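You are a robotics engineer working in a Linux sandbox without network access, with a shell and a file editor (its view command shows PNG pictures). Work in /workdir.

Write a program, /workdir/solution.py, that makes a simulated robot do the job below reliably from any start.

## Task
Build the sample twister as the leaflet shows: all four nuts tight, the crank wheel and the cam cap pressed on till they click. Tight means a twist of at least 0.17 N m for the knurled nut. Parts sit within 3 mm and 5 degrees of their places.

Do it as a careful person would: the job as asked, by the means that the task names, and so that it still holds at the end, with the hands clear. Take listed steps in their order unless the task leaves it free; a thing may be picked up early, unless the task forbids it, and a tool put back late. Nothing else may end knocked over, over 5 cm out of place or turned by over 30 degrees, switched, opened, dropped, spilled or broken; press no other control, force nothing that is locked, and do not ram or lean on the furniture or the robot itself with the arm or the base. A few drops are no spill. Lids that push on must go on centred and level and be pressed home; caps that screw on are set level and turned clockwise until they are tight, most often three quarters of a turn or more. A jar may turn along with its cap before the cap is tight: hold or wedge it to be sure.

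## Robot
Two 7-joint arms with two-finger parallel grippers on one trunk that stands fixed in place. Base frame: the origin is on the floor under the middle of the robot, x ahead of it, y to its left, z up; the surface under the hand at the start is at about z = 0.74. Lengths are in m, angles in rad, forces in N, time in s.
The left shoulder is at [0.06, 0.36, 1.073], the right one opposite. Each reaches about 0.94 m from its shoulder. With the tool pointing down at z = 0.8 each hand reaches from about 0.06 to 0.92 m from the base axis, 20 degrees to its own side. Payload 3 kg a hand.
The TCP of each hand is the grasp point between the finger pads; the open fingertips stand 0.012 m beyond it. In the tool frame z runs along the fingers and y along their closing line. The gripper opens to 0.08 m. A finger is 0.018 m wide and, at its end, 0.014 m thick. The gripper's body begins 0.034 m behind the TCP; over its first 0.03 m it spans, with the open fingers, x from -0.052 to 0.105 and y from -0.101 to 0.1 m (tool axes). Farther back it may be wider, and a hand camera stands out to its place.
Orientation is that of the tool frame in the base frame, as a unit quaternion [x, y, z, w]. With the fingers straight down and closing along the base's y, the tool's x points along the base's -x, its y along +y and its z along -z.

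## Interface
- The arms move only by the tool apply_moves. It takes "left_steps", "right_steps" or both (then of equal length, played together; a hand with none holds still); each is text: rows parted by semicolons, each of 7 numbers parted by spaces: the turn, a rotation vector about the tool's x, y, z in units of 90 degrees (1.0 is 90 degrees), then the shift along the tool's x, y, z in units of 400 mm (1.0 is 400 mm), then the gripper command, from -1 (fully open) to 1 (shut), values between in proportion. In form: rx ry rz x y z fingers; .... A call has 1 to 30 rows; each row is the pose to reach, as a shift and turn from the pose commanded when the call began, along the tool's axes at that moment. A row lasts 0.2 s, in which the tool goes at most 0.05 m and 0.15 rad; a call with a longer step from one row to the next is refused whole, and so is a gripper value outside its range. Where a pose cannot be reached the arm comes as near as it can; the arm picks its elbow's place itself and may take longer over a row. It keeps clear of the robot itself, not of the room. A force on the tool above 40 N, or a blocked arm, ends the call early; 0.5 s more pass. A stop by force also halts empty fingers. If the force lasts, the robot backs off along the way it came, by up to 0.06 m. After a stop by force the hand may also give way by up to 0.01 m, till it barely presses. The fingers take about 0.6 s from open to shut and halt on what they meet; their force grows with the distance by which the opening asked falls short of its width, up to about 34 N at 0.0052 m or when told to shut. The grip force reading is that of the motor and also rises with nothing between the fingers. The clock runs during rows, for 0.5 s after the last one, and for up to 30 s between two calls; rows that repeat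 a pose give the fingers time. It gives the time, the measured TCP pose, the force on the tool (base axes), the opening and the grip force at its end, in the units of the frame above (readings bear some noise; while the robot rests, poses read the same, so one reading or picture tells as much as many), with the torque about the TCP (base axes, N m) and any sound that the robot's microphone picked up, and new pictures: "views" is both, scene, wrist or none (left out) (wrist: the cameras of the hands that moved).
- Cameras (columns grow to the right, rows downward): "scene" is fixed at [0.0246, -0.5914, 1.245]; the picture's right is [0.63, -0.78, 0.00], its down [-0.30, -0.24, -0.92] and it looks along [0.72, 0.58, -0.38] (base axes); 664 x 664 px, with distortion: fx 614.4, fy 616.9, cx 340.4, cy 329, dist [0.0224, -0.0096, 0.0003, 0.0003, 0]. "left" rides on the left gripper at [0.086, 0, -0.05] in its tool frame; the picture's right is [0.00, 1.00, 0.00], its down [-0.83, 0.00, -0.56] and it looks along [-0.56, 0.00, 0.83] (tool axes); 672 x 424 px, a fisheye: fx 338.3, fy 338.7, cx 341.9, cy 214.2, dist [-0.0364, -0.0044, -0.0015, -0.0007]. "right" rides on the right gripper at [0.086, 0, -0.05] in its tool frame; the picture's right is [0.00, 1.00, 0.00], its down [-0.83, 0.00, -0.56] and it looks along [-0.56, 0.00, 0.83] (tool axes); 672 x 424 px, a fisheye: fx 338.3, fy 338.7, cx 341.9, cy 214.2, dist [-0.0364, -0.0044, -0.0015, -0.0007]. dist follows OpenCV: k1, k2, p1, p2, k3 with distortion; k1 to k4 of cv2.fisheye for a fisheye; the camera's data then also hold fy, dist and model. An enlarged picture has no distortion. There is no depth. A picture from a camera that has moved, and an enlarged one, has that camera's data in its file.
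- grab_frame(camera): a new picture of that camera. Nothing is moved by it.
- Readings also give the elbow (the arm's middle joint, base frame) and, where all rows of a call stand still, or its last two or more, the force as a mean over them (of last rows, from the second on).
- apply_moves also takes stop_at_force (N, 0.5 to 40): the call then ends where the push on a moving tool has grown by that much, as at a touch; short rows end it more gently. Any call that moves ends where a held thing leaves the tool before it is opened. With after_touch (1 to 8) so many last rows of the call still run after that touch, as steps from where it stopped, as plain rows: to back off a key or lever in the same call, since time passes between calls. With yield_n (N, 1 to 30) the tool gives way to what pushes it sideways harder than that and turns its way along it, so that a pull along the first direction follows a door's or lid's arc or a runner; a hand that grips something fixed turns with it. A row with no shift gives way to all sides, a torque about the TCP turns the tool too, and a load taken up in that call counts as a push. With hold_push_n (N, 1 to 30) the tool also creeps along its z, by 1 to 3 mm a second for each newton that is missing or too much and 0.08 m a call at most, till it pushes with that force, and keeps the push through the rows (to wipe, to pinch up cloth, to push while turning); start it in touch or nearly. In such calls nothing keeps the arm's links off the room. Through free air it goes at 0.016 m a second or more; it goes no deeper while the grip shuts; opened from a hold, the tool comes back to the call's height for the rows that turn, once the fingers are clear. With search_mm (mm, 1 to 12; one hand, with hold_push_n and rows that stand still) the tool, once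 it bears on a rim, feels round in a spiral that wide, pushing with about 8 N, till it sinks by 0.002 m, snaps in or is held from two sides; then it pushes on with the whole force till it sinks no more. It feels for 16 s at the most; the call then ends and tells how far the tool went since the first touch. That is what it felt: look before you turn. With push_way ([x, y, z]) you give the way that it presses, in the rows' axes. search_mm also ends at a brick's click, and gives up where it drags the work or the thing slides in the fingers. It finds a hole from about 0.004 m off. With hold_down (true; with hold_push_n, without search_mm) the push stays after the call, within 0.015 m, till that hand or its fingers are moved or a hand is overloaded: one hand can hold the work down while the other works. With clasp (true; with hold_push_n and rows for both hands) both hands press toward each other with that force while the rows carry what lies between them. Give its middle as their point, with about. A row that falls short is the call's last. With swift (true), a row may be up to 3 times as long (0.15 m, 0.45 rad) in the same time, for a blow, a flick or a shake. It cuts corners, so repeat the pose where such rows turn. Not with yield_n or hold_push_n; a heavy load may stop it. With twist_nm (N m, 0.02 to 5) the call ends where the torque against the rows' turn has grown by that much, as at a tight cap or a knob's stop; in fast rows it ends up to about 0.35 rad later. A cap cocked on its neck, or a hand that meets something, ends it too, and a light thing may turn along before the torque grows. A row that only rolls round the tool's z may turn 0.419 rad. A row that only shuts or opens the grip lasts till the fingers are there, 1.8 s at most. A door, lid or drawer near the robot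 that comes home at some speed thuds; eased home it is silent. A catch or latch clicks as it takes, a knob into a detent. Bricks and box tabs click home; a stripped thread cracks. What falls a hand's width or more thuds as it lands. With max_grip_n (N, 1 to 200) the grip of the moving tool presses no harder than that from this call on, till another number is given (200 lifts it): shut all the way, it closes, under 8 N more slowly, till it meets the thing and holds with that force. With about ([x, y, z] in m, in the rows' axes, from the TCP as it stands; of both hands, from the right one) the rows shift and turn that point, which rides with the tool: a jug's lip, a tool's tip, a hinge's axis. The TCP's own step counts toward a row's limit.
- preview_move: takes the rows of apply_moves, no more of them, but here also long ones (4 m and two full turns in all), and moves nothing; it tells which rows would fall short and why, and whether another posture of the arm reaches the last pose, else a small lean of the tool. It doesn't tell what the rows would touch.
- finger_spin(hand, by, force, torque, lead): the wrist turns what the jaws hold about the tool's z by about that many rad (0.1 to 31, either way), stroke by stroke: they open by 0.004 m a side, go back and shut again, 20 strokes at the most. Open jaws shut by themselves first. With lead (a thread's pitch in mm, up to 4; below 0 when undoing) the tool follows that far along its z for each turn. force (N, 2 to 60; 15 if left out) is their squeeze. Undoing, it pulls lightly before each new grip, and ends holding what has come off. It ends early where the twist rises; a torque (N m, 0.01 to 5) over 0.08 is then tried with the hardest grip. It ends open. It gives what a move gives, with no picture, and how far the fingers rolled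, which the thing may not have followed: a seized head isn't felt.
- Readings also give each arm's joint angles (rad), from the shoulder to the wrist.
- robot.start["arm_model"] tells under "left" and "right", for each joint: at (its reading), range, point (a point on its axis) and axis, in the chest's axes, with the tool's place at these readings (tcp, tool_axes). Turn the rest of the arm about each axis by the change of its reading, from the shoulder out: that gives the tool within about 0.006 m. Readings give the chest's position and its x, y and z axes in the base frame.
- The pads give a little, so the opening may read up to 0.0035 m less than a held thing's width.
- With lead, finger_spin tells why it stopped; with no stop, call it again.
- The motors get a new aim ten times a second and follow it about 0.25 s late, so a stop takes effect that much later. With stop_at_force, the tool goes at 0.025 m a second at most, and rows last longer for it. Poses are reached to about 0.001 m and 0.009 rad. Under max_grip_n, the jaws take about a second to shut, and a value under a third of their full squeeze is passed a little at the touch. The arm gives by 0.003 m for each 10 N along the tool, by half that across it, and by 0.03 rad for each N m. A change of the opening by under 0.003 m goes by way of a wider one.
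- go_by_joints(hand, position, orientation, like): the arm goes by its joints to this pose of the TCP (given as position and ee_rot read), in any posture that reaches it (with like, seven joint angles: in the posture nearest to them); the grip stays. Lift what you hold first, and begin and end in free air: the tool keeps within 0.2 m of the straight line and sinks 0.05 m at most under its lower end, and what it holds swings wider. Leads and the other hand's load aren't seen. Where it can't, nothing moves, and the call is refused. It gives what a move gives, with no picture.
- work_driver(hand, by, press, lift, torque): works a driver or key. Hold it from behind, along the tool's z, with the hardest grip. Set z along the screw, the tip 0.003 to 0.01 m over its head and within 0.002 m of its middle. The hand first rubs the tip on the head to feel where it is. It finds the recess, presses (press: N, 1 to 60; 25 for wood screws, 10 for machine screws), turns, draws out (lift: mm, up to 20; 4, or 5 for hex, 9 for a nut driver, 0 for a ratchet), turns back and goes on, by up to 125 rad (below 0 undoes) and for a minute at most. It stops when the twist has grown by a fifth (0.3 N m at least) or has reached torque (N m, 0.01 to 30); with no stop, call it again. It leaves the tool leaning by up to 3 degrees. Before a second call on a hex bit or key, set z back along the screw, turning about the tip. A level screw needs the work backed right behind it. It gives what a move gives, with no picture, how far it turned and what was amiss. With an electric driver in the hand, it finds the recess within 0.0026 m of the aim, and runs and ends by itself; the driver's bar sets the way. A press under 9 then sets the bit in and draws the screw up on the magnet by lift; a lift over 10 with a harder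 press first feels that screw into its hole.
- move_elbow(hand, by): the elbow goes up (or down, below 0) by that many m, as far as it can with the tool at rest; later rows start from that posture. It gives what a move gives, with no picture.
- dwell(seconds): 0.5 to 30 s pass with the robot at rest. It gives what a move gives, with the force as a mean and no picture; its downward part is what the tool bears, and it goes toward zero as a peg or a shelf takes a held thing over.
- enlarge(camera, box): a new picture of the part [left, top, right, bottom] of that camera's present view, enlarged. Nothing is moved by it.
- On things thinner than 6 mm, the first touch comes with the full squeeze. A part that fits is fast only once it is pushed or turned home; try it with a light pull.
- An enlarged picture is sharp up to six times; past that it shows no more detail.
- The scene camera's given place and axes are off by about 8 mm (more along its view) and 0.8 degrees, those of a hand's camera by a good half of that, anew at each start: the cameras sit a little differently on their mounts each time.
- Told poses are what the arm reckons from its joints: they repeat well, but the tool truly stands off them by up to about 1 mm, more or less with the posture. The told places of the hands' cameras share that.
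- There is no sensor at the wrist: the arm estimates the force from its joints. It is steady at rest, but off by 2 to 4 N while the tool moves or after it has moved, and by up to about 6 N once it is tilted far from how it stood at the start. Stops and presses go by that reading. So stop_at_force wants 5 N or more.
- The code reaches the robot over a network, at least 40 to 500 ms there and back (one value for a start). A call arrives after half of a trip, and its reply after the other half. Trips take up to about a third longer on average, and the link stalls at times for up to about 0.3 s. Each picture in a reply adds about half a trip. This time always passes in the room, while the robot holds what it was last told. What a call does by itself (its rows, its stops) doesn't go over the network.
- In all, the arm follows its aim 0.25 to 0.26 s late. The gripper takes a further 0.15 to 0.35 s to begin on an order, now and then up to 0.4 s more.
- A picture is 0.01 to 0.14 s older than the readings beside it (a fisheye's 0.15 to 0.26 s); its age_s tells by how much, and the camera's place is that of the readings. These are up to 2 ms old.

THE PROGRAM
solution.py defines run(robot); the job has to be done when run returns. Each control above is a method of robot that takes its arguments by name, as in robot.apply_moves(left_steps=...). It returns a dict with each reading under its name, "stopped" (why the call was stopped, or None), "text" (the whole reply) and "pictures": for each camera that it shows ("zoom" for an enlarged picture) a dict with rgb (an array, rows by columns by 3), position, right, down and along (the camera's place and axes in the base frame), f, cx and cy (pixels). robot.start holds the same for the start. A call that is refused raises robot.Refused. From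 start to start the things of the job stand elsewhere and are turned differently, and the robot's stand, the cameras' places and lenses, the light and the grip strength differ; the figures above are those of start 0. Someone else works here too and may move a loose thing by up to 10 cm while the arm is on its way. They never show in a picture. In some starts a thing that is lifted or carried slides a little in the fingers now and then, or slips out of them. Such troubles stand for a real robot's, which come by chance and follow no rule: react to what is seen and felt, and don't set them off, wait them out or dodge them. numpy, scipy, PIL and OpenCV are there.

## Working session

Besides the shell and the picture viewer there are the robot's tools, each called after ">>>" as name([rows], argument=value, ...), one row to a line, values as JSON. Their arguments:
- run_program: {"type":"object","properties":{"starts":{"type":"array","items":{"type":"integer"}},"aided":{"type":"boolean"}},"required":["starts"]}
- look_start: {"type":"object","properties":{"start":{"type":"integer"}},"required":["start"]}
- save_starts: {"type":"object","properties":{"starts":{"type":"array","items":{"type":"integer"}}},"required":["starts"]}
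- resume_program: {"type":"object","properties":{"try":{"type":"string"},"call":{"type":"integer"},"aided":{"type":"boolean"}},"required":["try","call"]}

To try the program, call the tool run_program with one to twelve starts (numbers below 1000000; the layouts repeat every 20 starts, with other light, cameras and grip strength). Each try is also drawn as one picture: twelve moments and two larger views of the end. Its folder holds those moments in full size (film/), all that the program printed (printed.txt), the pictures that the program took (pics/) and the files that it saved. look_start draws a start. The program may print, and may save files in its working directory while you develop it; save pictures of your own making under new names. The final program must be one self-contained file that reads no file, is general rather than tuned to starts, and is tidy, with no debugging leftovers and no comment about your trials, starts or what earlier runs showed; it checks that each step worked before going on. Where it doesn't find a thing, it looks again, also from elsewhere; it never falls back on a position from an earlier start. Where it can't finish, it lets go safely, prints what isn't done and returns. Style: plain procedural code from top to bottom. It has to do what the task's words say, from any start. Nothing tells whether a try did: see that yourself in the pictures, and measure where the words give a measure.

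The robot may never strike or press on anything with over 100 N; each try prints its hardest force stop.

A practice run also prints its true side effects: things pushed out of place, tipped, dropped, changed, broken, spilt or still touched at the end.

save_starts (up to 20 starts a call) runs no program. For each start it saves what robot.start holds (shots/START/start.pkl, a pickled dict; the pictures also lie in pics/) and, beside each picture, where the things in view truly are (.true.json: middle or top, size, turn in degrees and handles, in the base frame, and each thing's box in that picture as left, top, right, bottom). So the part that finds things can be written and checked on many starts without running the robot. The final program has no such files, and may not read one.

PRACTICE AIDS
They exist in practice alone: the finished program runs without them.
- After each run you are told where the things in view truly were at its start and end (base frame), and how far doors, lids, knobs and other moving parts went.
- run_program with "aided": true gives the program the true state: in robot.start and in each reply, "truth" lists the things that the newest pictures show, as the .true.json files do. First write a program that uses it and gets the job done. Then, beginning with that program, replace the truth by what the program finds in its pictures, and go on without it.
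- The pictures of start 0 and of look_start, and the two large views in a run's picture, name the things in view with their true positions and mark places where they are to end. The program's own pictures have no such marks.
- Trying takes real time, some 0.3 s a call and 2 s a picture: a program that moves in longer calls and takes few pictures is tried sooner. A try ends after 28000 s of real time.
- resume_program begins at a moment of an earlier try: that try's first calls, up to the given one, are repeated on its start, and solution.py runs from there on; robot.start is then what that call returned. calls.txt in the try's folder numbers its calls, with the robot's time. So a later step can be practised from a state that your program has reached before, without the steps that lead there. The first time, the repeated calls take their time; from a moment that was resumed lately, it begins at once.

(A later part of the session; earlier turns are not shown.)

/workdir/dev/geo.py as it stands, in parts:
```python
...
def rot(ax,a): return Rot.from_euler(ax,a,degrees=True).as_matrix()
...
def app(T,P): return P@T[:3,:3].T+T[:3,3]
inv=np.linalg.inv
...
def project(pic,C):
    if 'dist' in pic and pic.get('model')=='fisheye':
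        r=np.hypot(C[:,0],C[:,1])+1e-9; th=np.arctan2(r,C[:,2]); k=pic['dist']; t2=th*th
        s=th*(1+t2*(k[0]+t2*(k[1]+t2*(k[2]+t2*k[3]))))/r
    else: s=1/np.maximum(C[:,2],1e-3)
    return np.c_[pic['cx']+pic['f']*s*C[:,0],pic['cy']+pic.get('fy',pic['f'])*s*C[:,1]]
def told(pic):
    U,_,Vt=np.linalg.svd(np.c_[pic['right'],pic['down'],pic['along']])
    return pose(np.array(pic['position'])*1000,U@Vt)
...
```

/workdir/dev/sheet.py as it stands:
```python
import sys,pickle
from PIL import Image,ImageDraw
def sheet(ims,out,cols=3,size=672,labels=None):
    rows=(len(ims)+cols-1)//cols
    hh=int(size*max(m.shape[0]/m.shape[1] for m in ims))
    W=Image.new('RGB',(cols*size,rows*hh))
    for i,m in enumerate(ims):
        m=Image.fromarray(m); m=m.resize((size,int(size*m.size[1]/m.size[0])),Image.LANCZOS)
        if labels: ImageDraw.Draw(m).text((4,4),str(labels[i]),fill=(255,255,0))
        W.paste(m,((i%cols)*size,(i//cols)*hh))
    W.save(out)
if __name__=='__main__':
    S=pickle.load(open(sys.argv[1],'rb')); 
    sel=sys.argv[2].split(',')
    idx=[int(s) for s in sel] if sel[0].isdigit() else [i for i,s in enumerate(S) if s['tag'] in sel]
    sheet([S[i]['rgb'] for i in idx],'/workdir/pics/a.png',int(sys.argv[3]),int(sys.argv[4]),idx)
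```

View /workdir/pics/leaf.png

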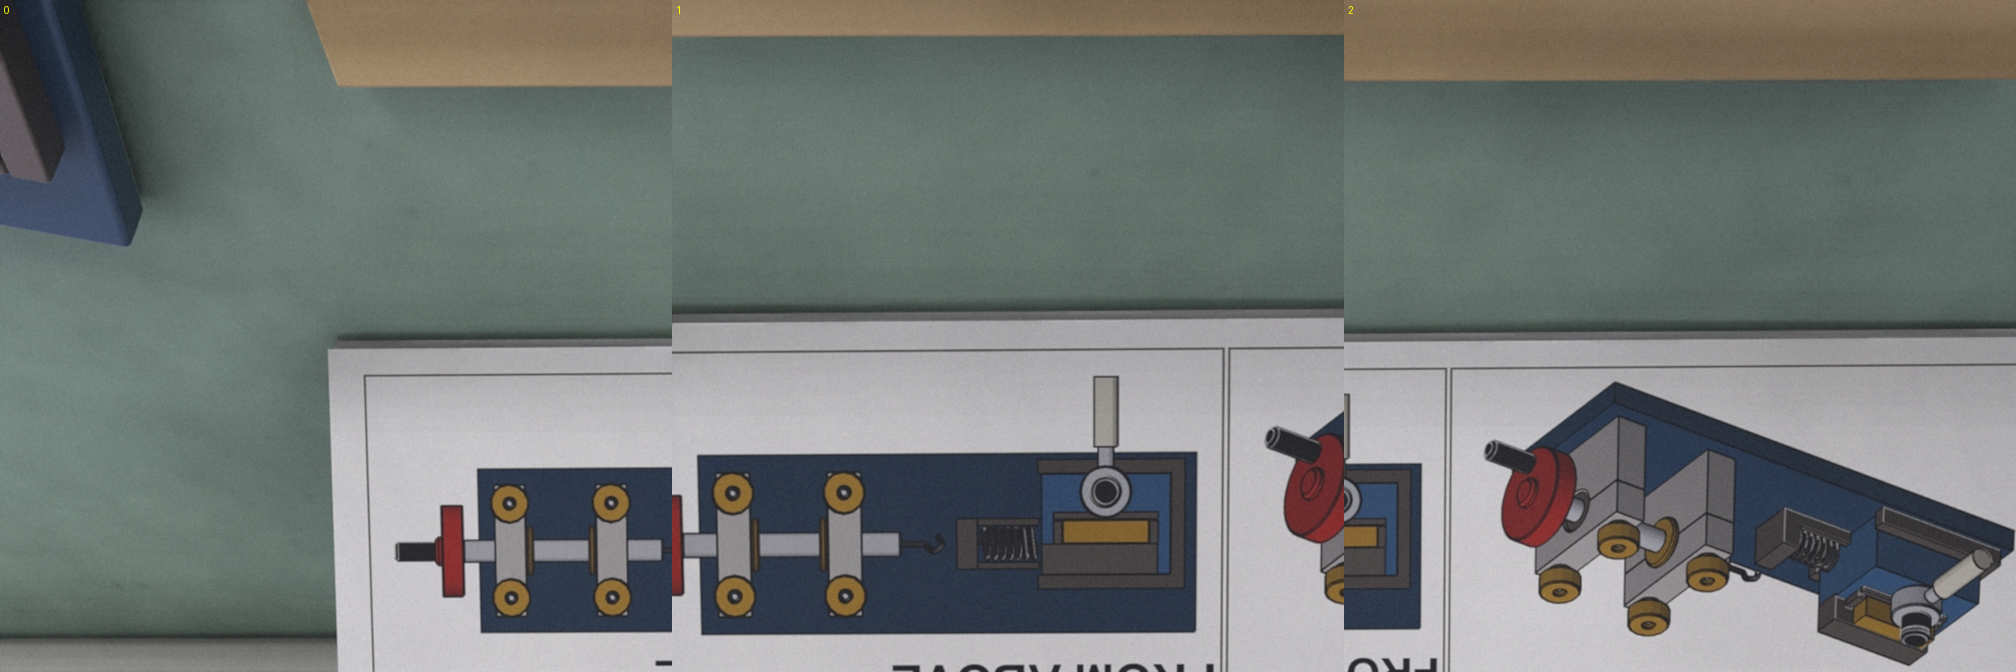

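View /workdir/pics/a.png

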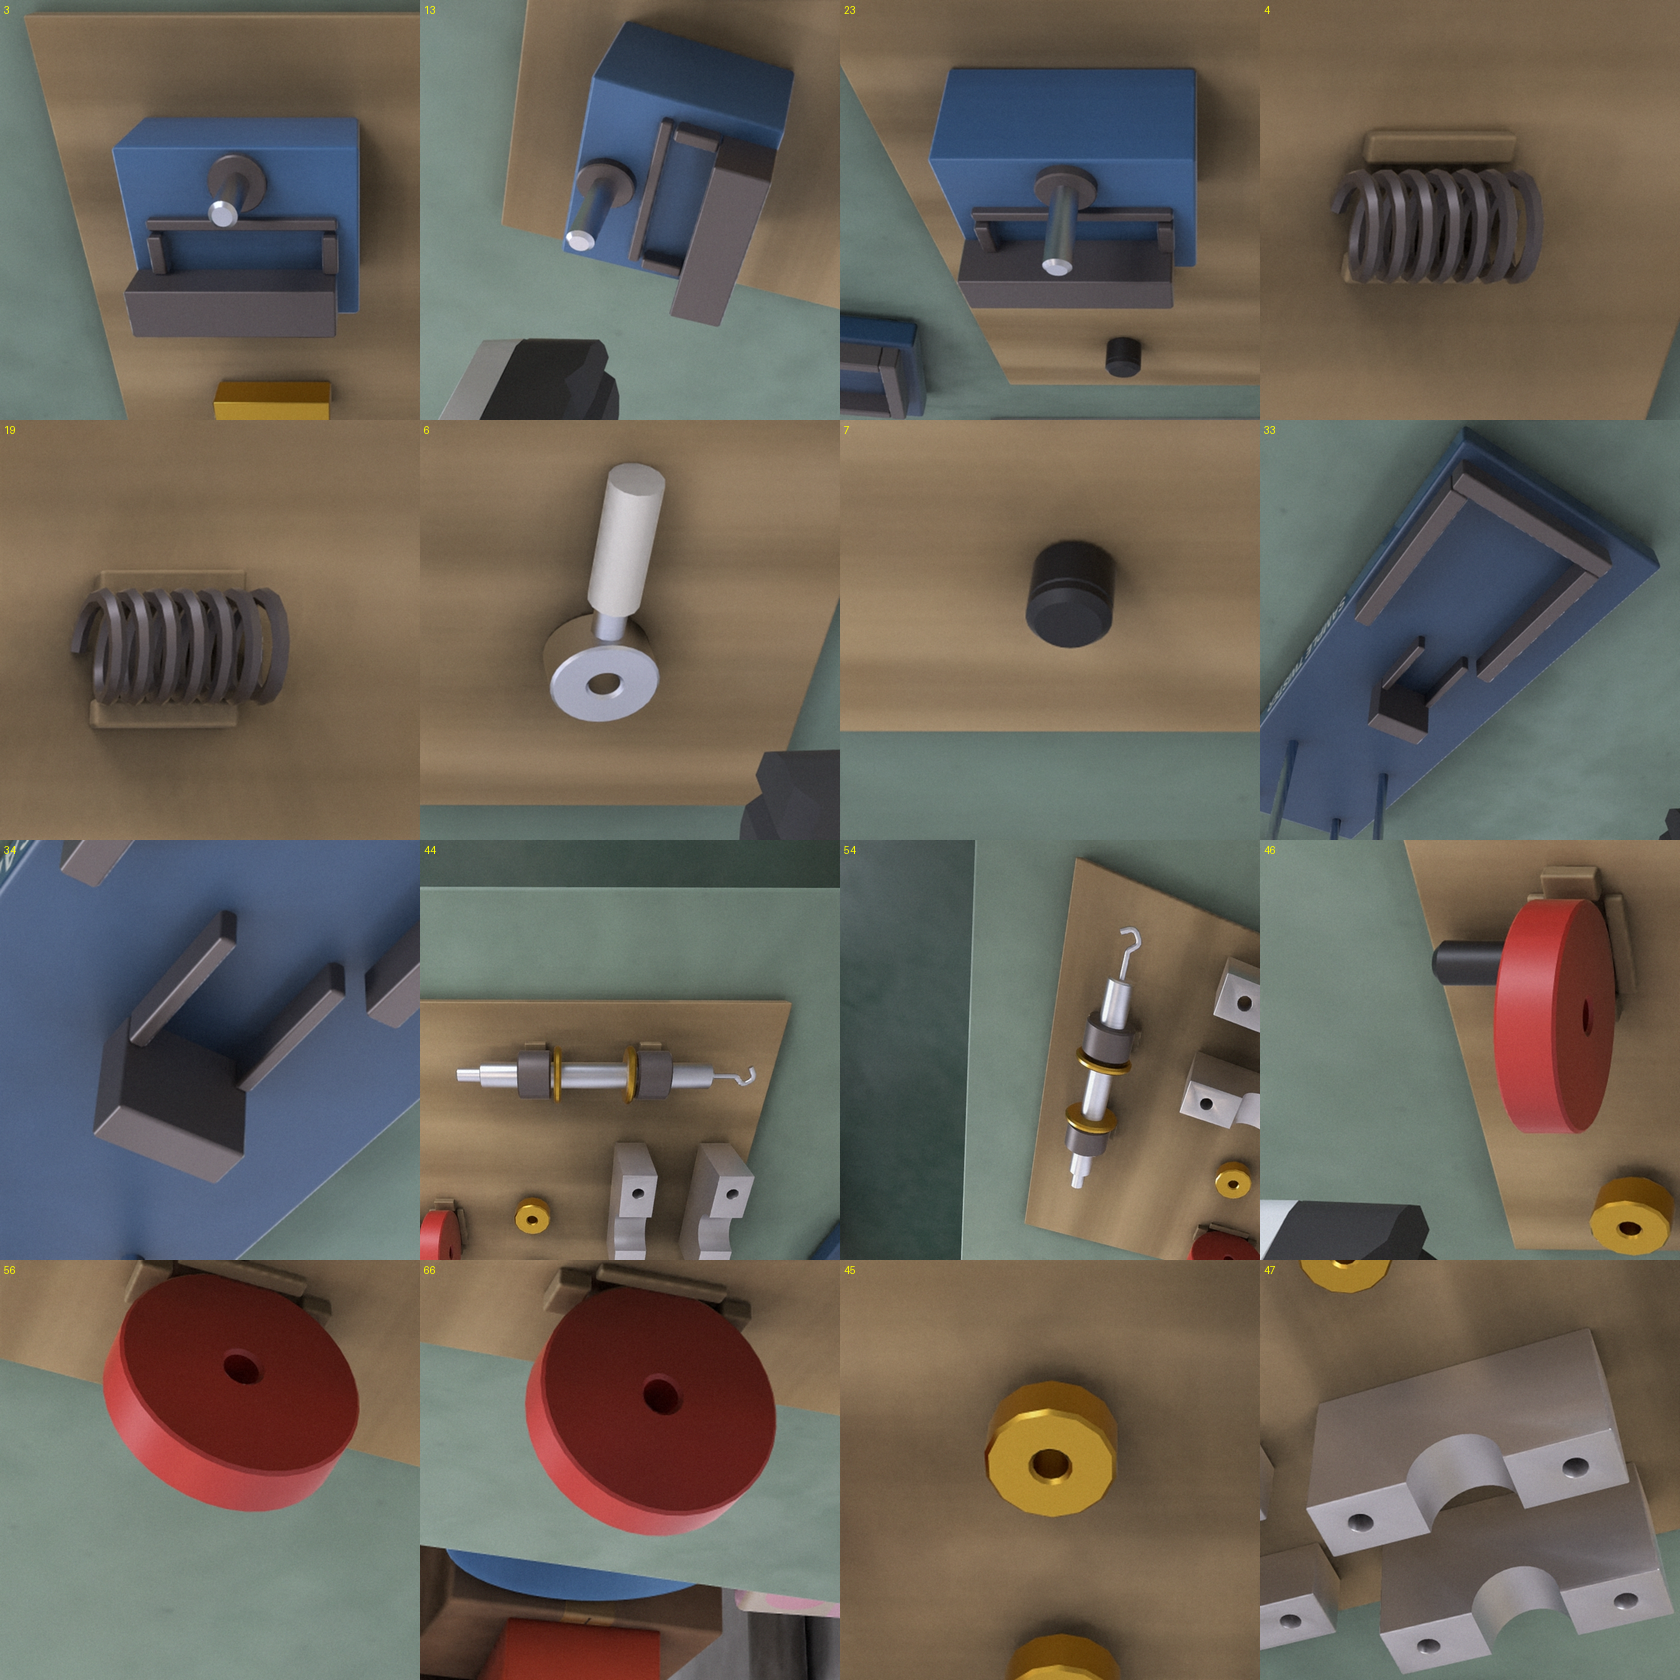

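```bash
cd /workdir && cat > dev/t.py <<'E'
import pickle,sys
sys.path.insert(0,'dev')
from sheet import sheet
ims=[];lab=[]
for i in range(20):
    s=pickle.load(open(f'shots/{i}/start.pkl','rb'))
    h='right' if i%2 else 'left'
    ims.append(s['pictures'][h]['rgb']);lab.append(f'{i}{h}')
    print(i,s['left_position'],s['left_ee_rot'],s['right_position'],s['right_ee_rot'],s['chest position'])
sheet(ims,'pics/a.png',4,480,lab)
E
python3 dev/t.py; grep -n "aim(" runs/004_start0/solution.py | tail -8; tail -30 runs/004_start0/solution.py
```

```text
0 [0.5695, 0.2528, 1.0801] [-0.001, 1.0, 0.0, 0.0] [0.5609, -0.1706, 1.12] [0.0, 1.0, 0.0, 0.0] [-0.0, 0.0001, 1.0729]
1 [0.5588, 0.2992, 1.0271] [0.001, 1.0, 0.001, 0.0] [0.558, -0.1404, 1.0688] [0.0, 1.0, 0.0, 0.0] [0.0, -0.0, 1.0729]
2 [0.6018, 0.3434, 1.021] [0.001, 1.0, 0.0, 0.0] [0.6621, -0.1835, 1.0424] [0.0, 1.0, 0.0, 0.0] [-0.0001, -0.0001, 1.073]
3 [0.4792, 0.1998, 1.0972] [-0.001, 1.0, 0.0, 0.0] [0.6635, -0.1456, 1.0401] [0.0, 1.0, 0.0, 0.0] [0.0001, -0.0, 1.0729]
4 [0.584, 0.3709, 1.1067] [-0.001, 1.0, 0.001, 0.0] [0.5084, -0.1184, 1.034] [0.0, 1.0, 0.0, 0.0] [-0.0001, 0.0001, 1.0728]
5 [0.6236, 0.2573, 1.0433] [0.001, 1.0, 0.0, 0.0] [0.591, -0.166, 1.0188] [0.0, 1.0, 0.0, 0.0] [0.0, 0.0, 1.073]
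6 [0.504, 0.237, 1.0839] [0.0, 1.0, 0.0, 0.0] [0.6199, -0.1862, 1.1105] [0.001, 1.0, 0.0, 0.001] [-0.0001, 0.0001, 1.073]
7 [0.5449, 0.2587, 1.0203] [0.0, 1.0, 0.0, 0.0] [0.4981, -0.1639, 1.1002] [0.0, 1.0, 0.0, 0.0] [0.0, 0.0001, 1.0731]
8 [0.5437, 0.2918, 1.0539] [0.001, 1.0, 0.0, -0.001] [0.6678, -0.2003, 1.0293] [0.0, 1.0, 0.0, 0.0] [0.0001, -0.0, 1.0731]
9 [0.5027, 0.2385, 1.0269] [0.001, 1.0, 0.0, 0.0] [0.5314, -0.1503, 1.0269] [0.001, 1.0, 0.0, -0.001] [0.0, -0.0002, 1.0728]
10 [0.543, 0.2669, 1.06] [0.0, 1.0, 0.0, 0.0] [0.5834, -0.1917, 1.084] [0.001, 1.0, 0.0, 0.0] [-0.0003, 0.0001, 1.073]
11 [0.5068, 0.2373, 1.076] [0.0, 1.0, 0.0, 0.0] [0.6186, -0.22, 1.1007] [0.0, 1.0, 0.0, 0.0] [0.0001, -0.0001, 1.073]
12 [0.5994, 0.2808, 1.108] [0.001, 1.0, 0.0, 0.0] [0.5579, -0.1538, 1.0697] [0.0, 1.0, 0.0, 0.002] [0.0001, 0.0, 1.0729]
13 [0.5837, 0.3401, 1.0416] [0.001, 1.0, 0.0, 0.0] [0.6118, -0.256, 1.051] [0.001, 1.0, 0.0, 0.0] [-0.0001, 0.0001, 1.0729]
14 [0.4866, 0.2495, 1.1086] [0.0, 1.0, 0.0, 0.001] [0.6451, -0.2198, 1.022] [0.001, 1.0, 0.0, 0.0] [0.0001, -0.0, 1.0732]
15 [0.5252, 0.2226, 1.0797] [0.001, 1.0, -0.001, 0.001] [0.516, -0.1319, 1.0433] [0.0, 1.0, 0.0, 0.0] [0.0001, -0.0001, 1.073]
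16 [0.6356, 0.2814, 1.0685] [0.001, 1.0, 0.0, 0.0] [0.5123, -0.2128, 1.116] [0.0, 1.0, 0.0, 0.0] [-0.0, 0.0, 1.0729]
17 [0.6341, 0.2732, 1.0695] [0.001, 1.0, 0.0, 0.0] [0.5205, -0.1863, 1.0597] [0.001, 1.0, 0.0, 0.0] [0.0001, -0.0001, 1.073]
18 [0.4723, 0.2588, 1.0987] [0.001, 1.0, 0.0, 0.001] [0.5898, -0.2008, 1.0245] [0.0, 1.0, 0.0, 0.0] [0.0002, -0.0, 1.073]
19 [0.6271, 0.3096, 1.11] [0.001, 1.0, 0.0, 0.0] [0.5396, -0.1467, 1.0673] [0.001, 1.0, 0.0, 0.0] [0.0, 0.0, 1.0731]
54:def aim(target,dist,yaw,pitch=0):
79:    mv('left',aim([0.96,0.33,0.85],0.25,0,-30))
84:        mv('left',aim([0.72,0.35,0.76],d,yaw,pitch)); report('left')
86:    mv('left',aim([0.72,0.35,0.76],0.3,-40,0))
89:        mv('left',aim(c-ax*0.06,d,yaw,pitch)); report('left')
94:        mv('right',aim([0.72,-0.29,0.76],d,yaw,pitch)); report('right')
97:        mv('right',aim(c+ax*0.06,d,yaw,pitch)); report('right')
    uv,d=fish(h,X); k=338*rad/d[0]; u,v=uv[0]
    box=[int(max(0,u-k)),int(max(0,v-k)),int(min(672,u+k)),int(min(424,v+k))]
    return snap(h,tag,box)
def mv(h,T,**kw):
    r=move(h,T,**kw); e=np.linalg.norm(tcp(h)[:3,3]-T[:3,3])
    if e>0.004: print('SHORT',round(e,4),r['text'][-400:])
    return r
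def run(robot):
    init(robot)
    mv('left',aim([0.96,0.33,0.85],0.25,0,-30))
    for y in (0.25,0.33,0.41):
        zoom('left','leaflet',[0.92,y,0.79],0.06)
    L={'slide':([0.656,0.31,0.781],0.058),'spring':([0.647,0.435,0.759],0.03),'jaw':([0.746,0.31,0.757],0.035),'lever':([0.781,0.425,0.756],0.05),'cap':([0.821,0.31,0.757],0.025)}
    for yaw,pitch,d in ((0,0,0.26),(70,0,0.26),(-70,0,0.26),(0,25,0.24),(0,-25,0.3),(-140,0,0.26)):
        mv('left',aim([0.72,0.35,0.76],d,yaw,pitch)); report('left')
        for k,(X,r) in L.items(): zoom('left',k,X,r)
    mv('left',aim([0.72,0.35,0.76],0.3,-40,0))
    c=np.array([0.826,0.053,0.76]); ax=np.array([np.cos(np.radians(-104)),np.sin(np.radians(-104)),0])
    for yaw,pitch,d in ((-70,-10,0.27),(-14,-10,0.3),(-14,-30,0.3)):
        mv('left',aim(c-ax*0.06,d,yaw,pitch)); report('left')
        zoom('left','bedL',c-ax*0.075,0.085); zoom('left','bedM',c-ax*0.03,0.04); zoom('left','bed',c,0.16)
    mv('left',pose([0.55,0.4,1.05],DOWN))
    Rr={'block':([0.721,-0.242,0.771],0.055),'cover':([0.828,-0.242,0.76],0.052),'shaft':([0.631,-0.262,0.764],0.092),'nut':([0.731,-0.307,0.757],0.025),'wheel':([0.749,-0.385,0.778],0.045)}
    for yaw,pitch,d in ((0,0,0.28),(70,0,0.28),(-70,0,0.28),(0,25,0.26),(-70,-20,0.3),(70,-20,0.3)):
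        mv('right',aim([0.72,-0.29,0.76],d,yaw,pitch)); report('right')
        for k,(X,r) in Rr.items(): zoom('right',k,X,r)
    for yaw,pitch,d in ((50,-10,0.3),(-14,-10,0.3),(10,-30,0.3)):
        mv('right',aim(c+ax*0.06,d,yaw,pitch)); report('right')
        zoom('right','bedR',c+ax*0.085+[0,0,0.03],0.085); zoom('right','bedL',c-ax*0.075,0.085); zoom('right','bed',c,0.16)
    dump()
```

View /workdir/pics/a.png

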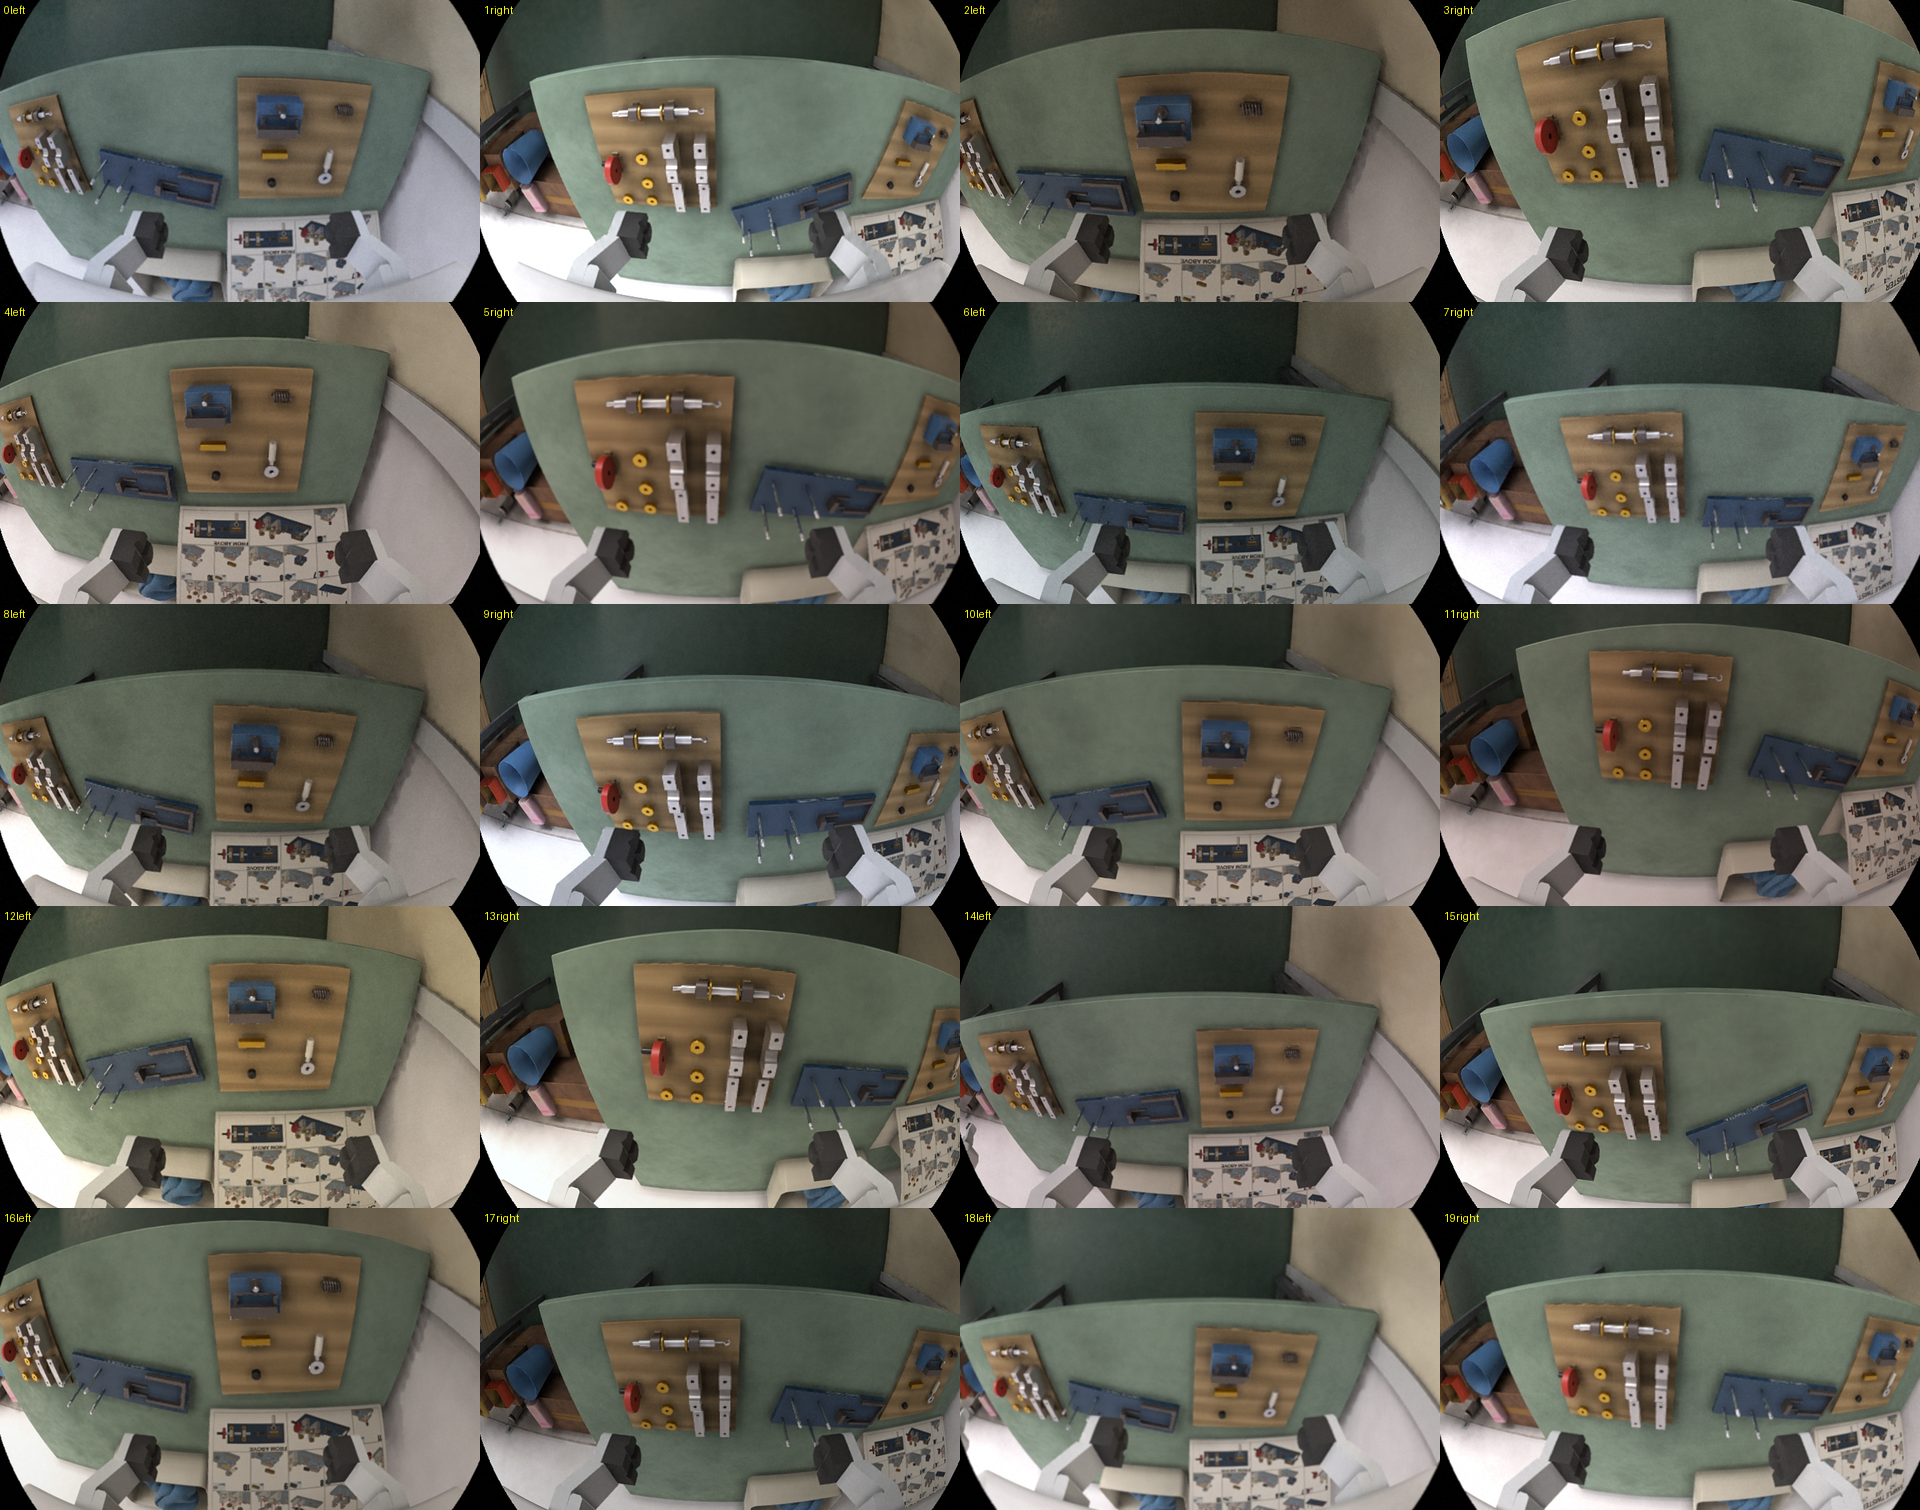

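```bash
cd /workdir && cat > dev/t.py <<'E'
import pickle,sys,json
sys.path.insert(0,'dev')
from geo import *
import collections
R=collections.defaultdict(list)
for i in range(20):
    s=pickle.load(open(f'shots/{i}/start.pkl','rb'))
    for h in('left','right'):
        p=s['pictures'][h]; T=inv(told(p)); L=np.log(cv2.GaussianBlur(p['rgb'].astype(np.float32),(0,0),1)+6)
        def col(X):
            uv=project(p,app(T,np.atleast_2d(X))).astype(np.float32); c=cv2.remap(L,uv[None,:,0],uv[None,:,1],cv2.INTER_LINEAR)[0]
            c=np.median(c,0); return np.array([c[0]-c[1],c[2]-c[1],c[1]])
        g=np.mgrid[580:740:10,-50:150:10].reshape(2,-1).T
        t=col(np.c_[g,np.full(len(g),740)]); R['table'].append(t)
        th=json.load(open(f'shots/{i}/pics/000_{h}.true.json'))['things']
        for o in th:
            c=np.array(o['centre'])*1000
            if (c[1]>200)!=(h=='left') and o['name']!='twister bed': continue
            n=o['name']
            if n=='twister bed': c[2]=755; c+=rot('z',o['yaw'])@[25,0,0]
            if n=='bearing cover': c[2]=771; c[0]+=15
            if n=='tailstock slide': c=c+[-22,22,0]
            if n=='knurled nut': c=c+[0,7,3]
            if n=='cam lever': c=c+[-20,0,0]
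            if n=='bearing block': continue
            R[n].append(col(c)-t)
            if n=='brass jaw': R['wood'].append(col(c+[0,65,-8])-t)
            if n=='twister shaft': R['wood'].append(col(c+[42,-80,-15])-t)
for k,v in R.items():
    v=np.array(v); print(k.ljust(18),len(v),np.round(np.percentile(v,[5,50,95],axis=0).T,2).tolist())
E
python3 dev/t.py
```

```text
table              40 [[-0.13, -0.08, -0.05], [-0.19, -0.14, -0.08], [4.52, 4.7, 4.85]]
twister bed        40 [[-0.09, -0.05, 0.0], [0.17, 0.31, 0.34], [-0.54, -0.43, -0.31]]
tailstock slide    20 [[-0.2, -0.18, -0.17], [0.38, 0.39, 0.4], [-0.48, -0.35, -0.31]]
tailstock spring   20 [[0.2, 0.23, 0.25], [0.01, 0.05, 0.09], [-0.89, -0.71, -0.57]]
brass jaw          20 [[0.36, 0.39, 0.55], [-1.38, -0.89, -0.76], [-0.78, -0.1, 0.09]]
wood               40 [[0.29, 0.3, 0.31], [-0.19, -0.18, -0.16], [-0.23, -0.08, 0.17]]
cam lever          20 [[0.15, 0.16, 0.19], [0.01, 0.06, 0.07], [0.06, 0.29, 0.38]]
black cam cap      20 [[0.14, 0.19, 0.24], [-0.02, 0.07, 0.13], [-1.38, -0.96, -0.67]]
bearing cover      40 [[0.15, 0.15, 0.16], [0.13, 0.14, 0.14], [0.09, 0.38, 0.5]]
twister shaft      20 [[0.11, 0.14, 0.31], [-0.21, 0.13, 0.16], [-0.59, 0.49, 0.62]]
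knurled nut        80 [[0.3, 0.38, 0.46], [-1.08, -0.81, -0.18], [-0.54, 0.02, 0.36]]
red crank wheel    20 [[0.34, 0.99, 1.14], [-0.17, 0.04, 0.08], [-0.54, -0.34, -0.0]]
```

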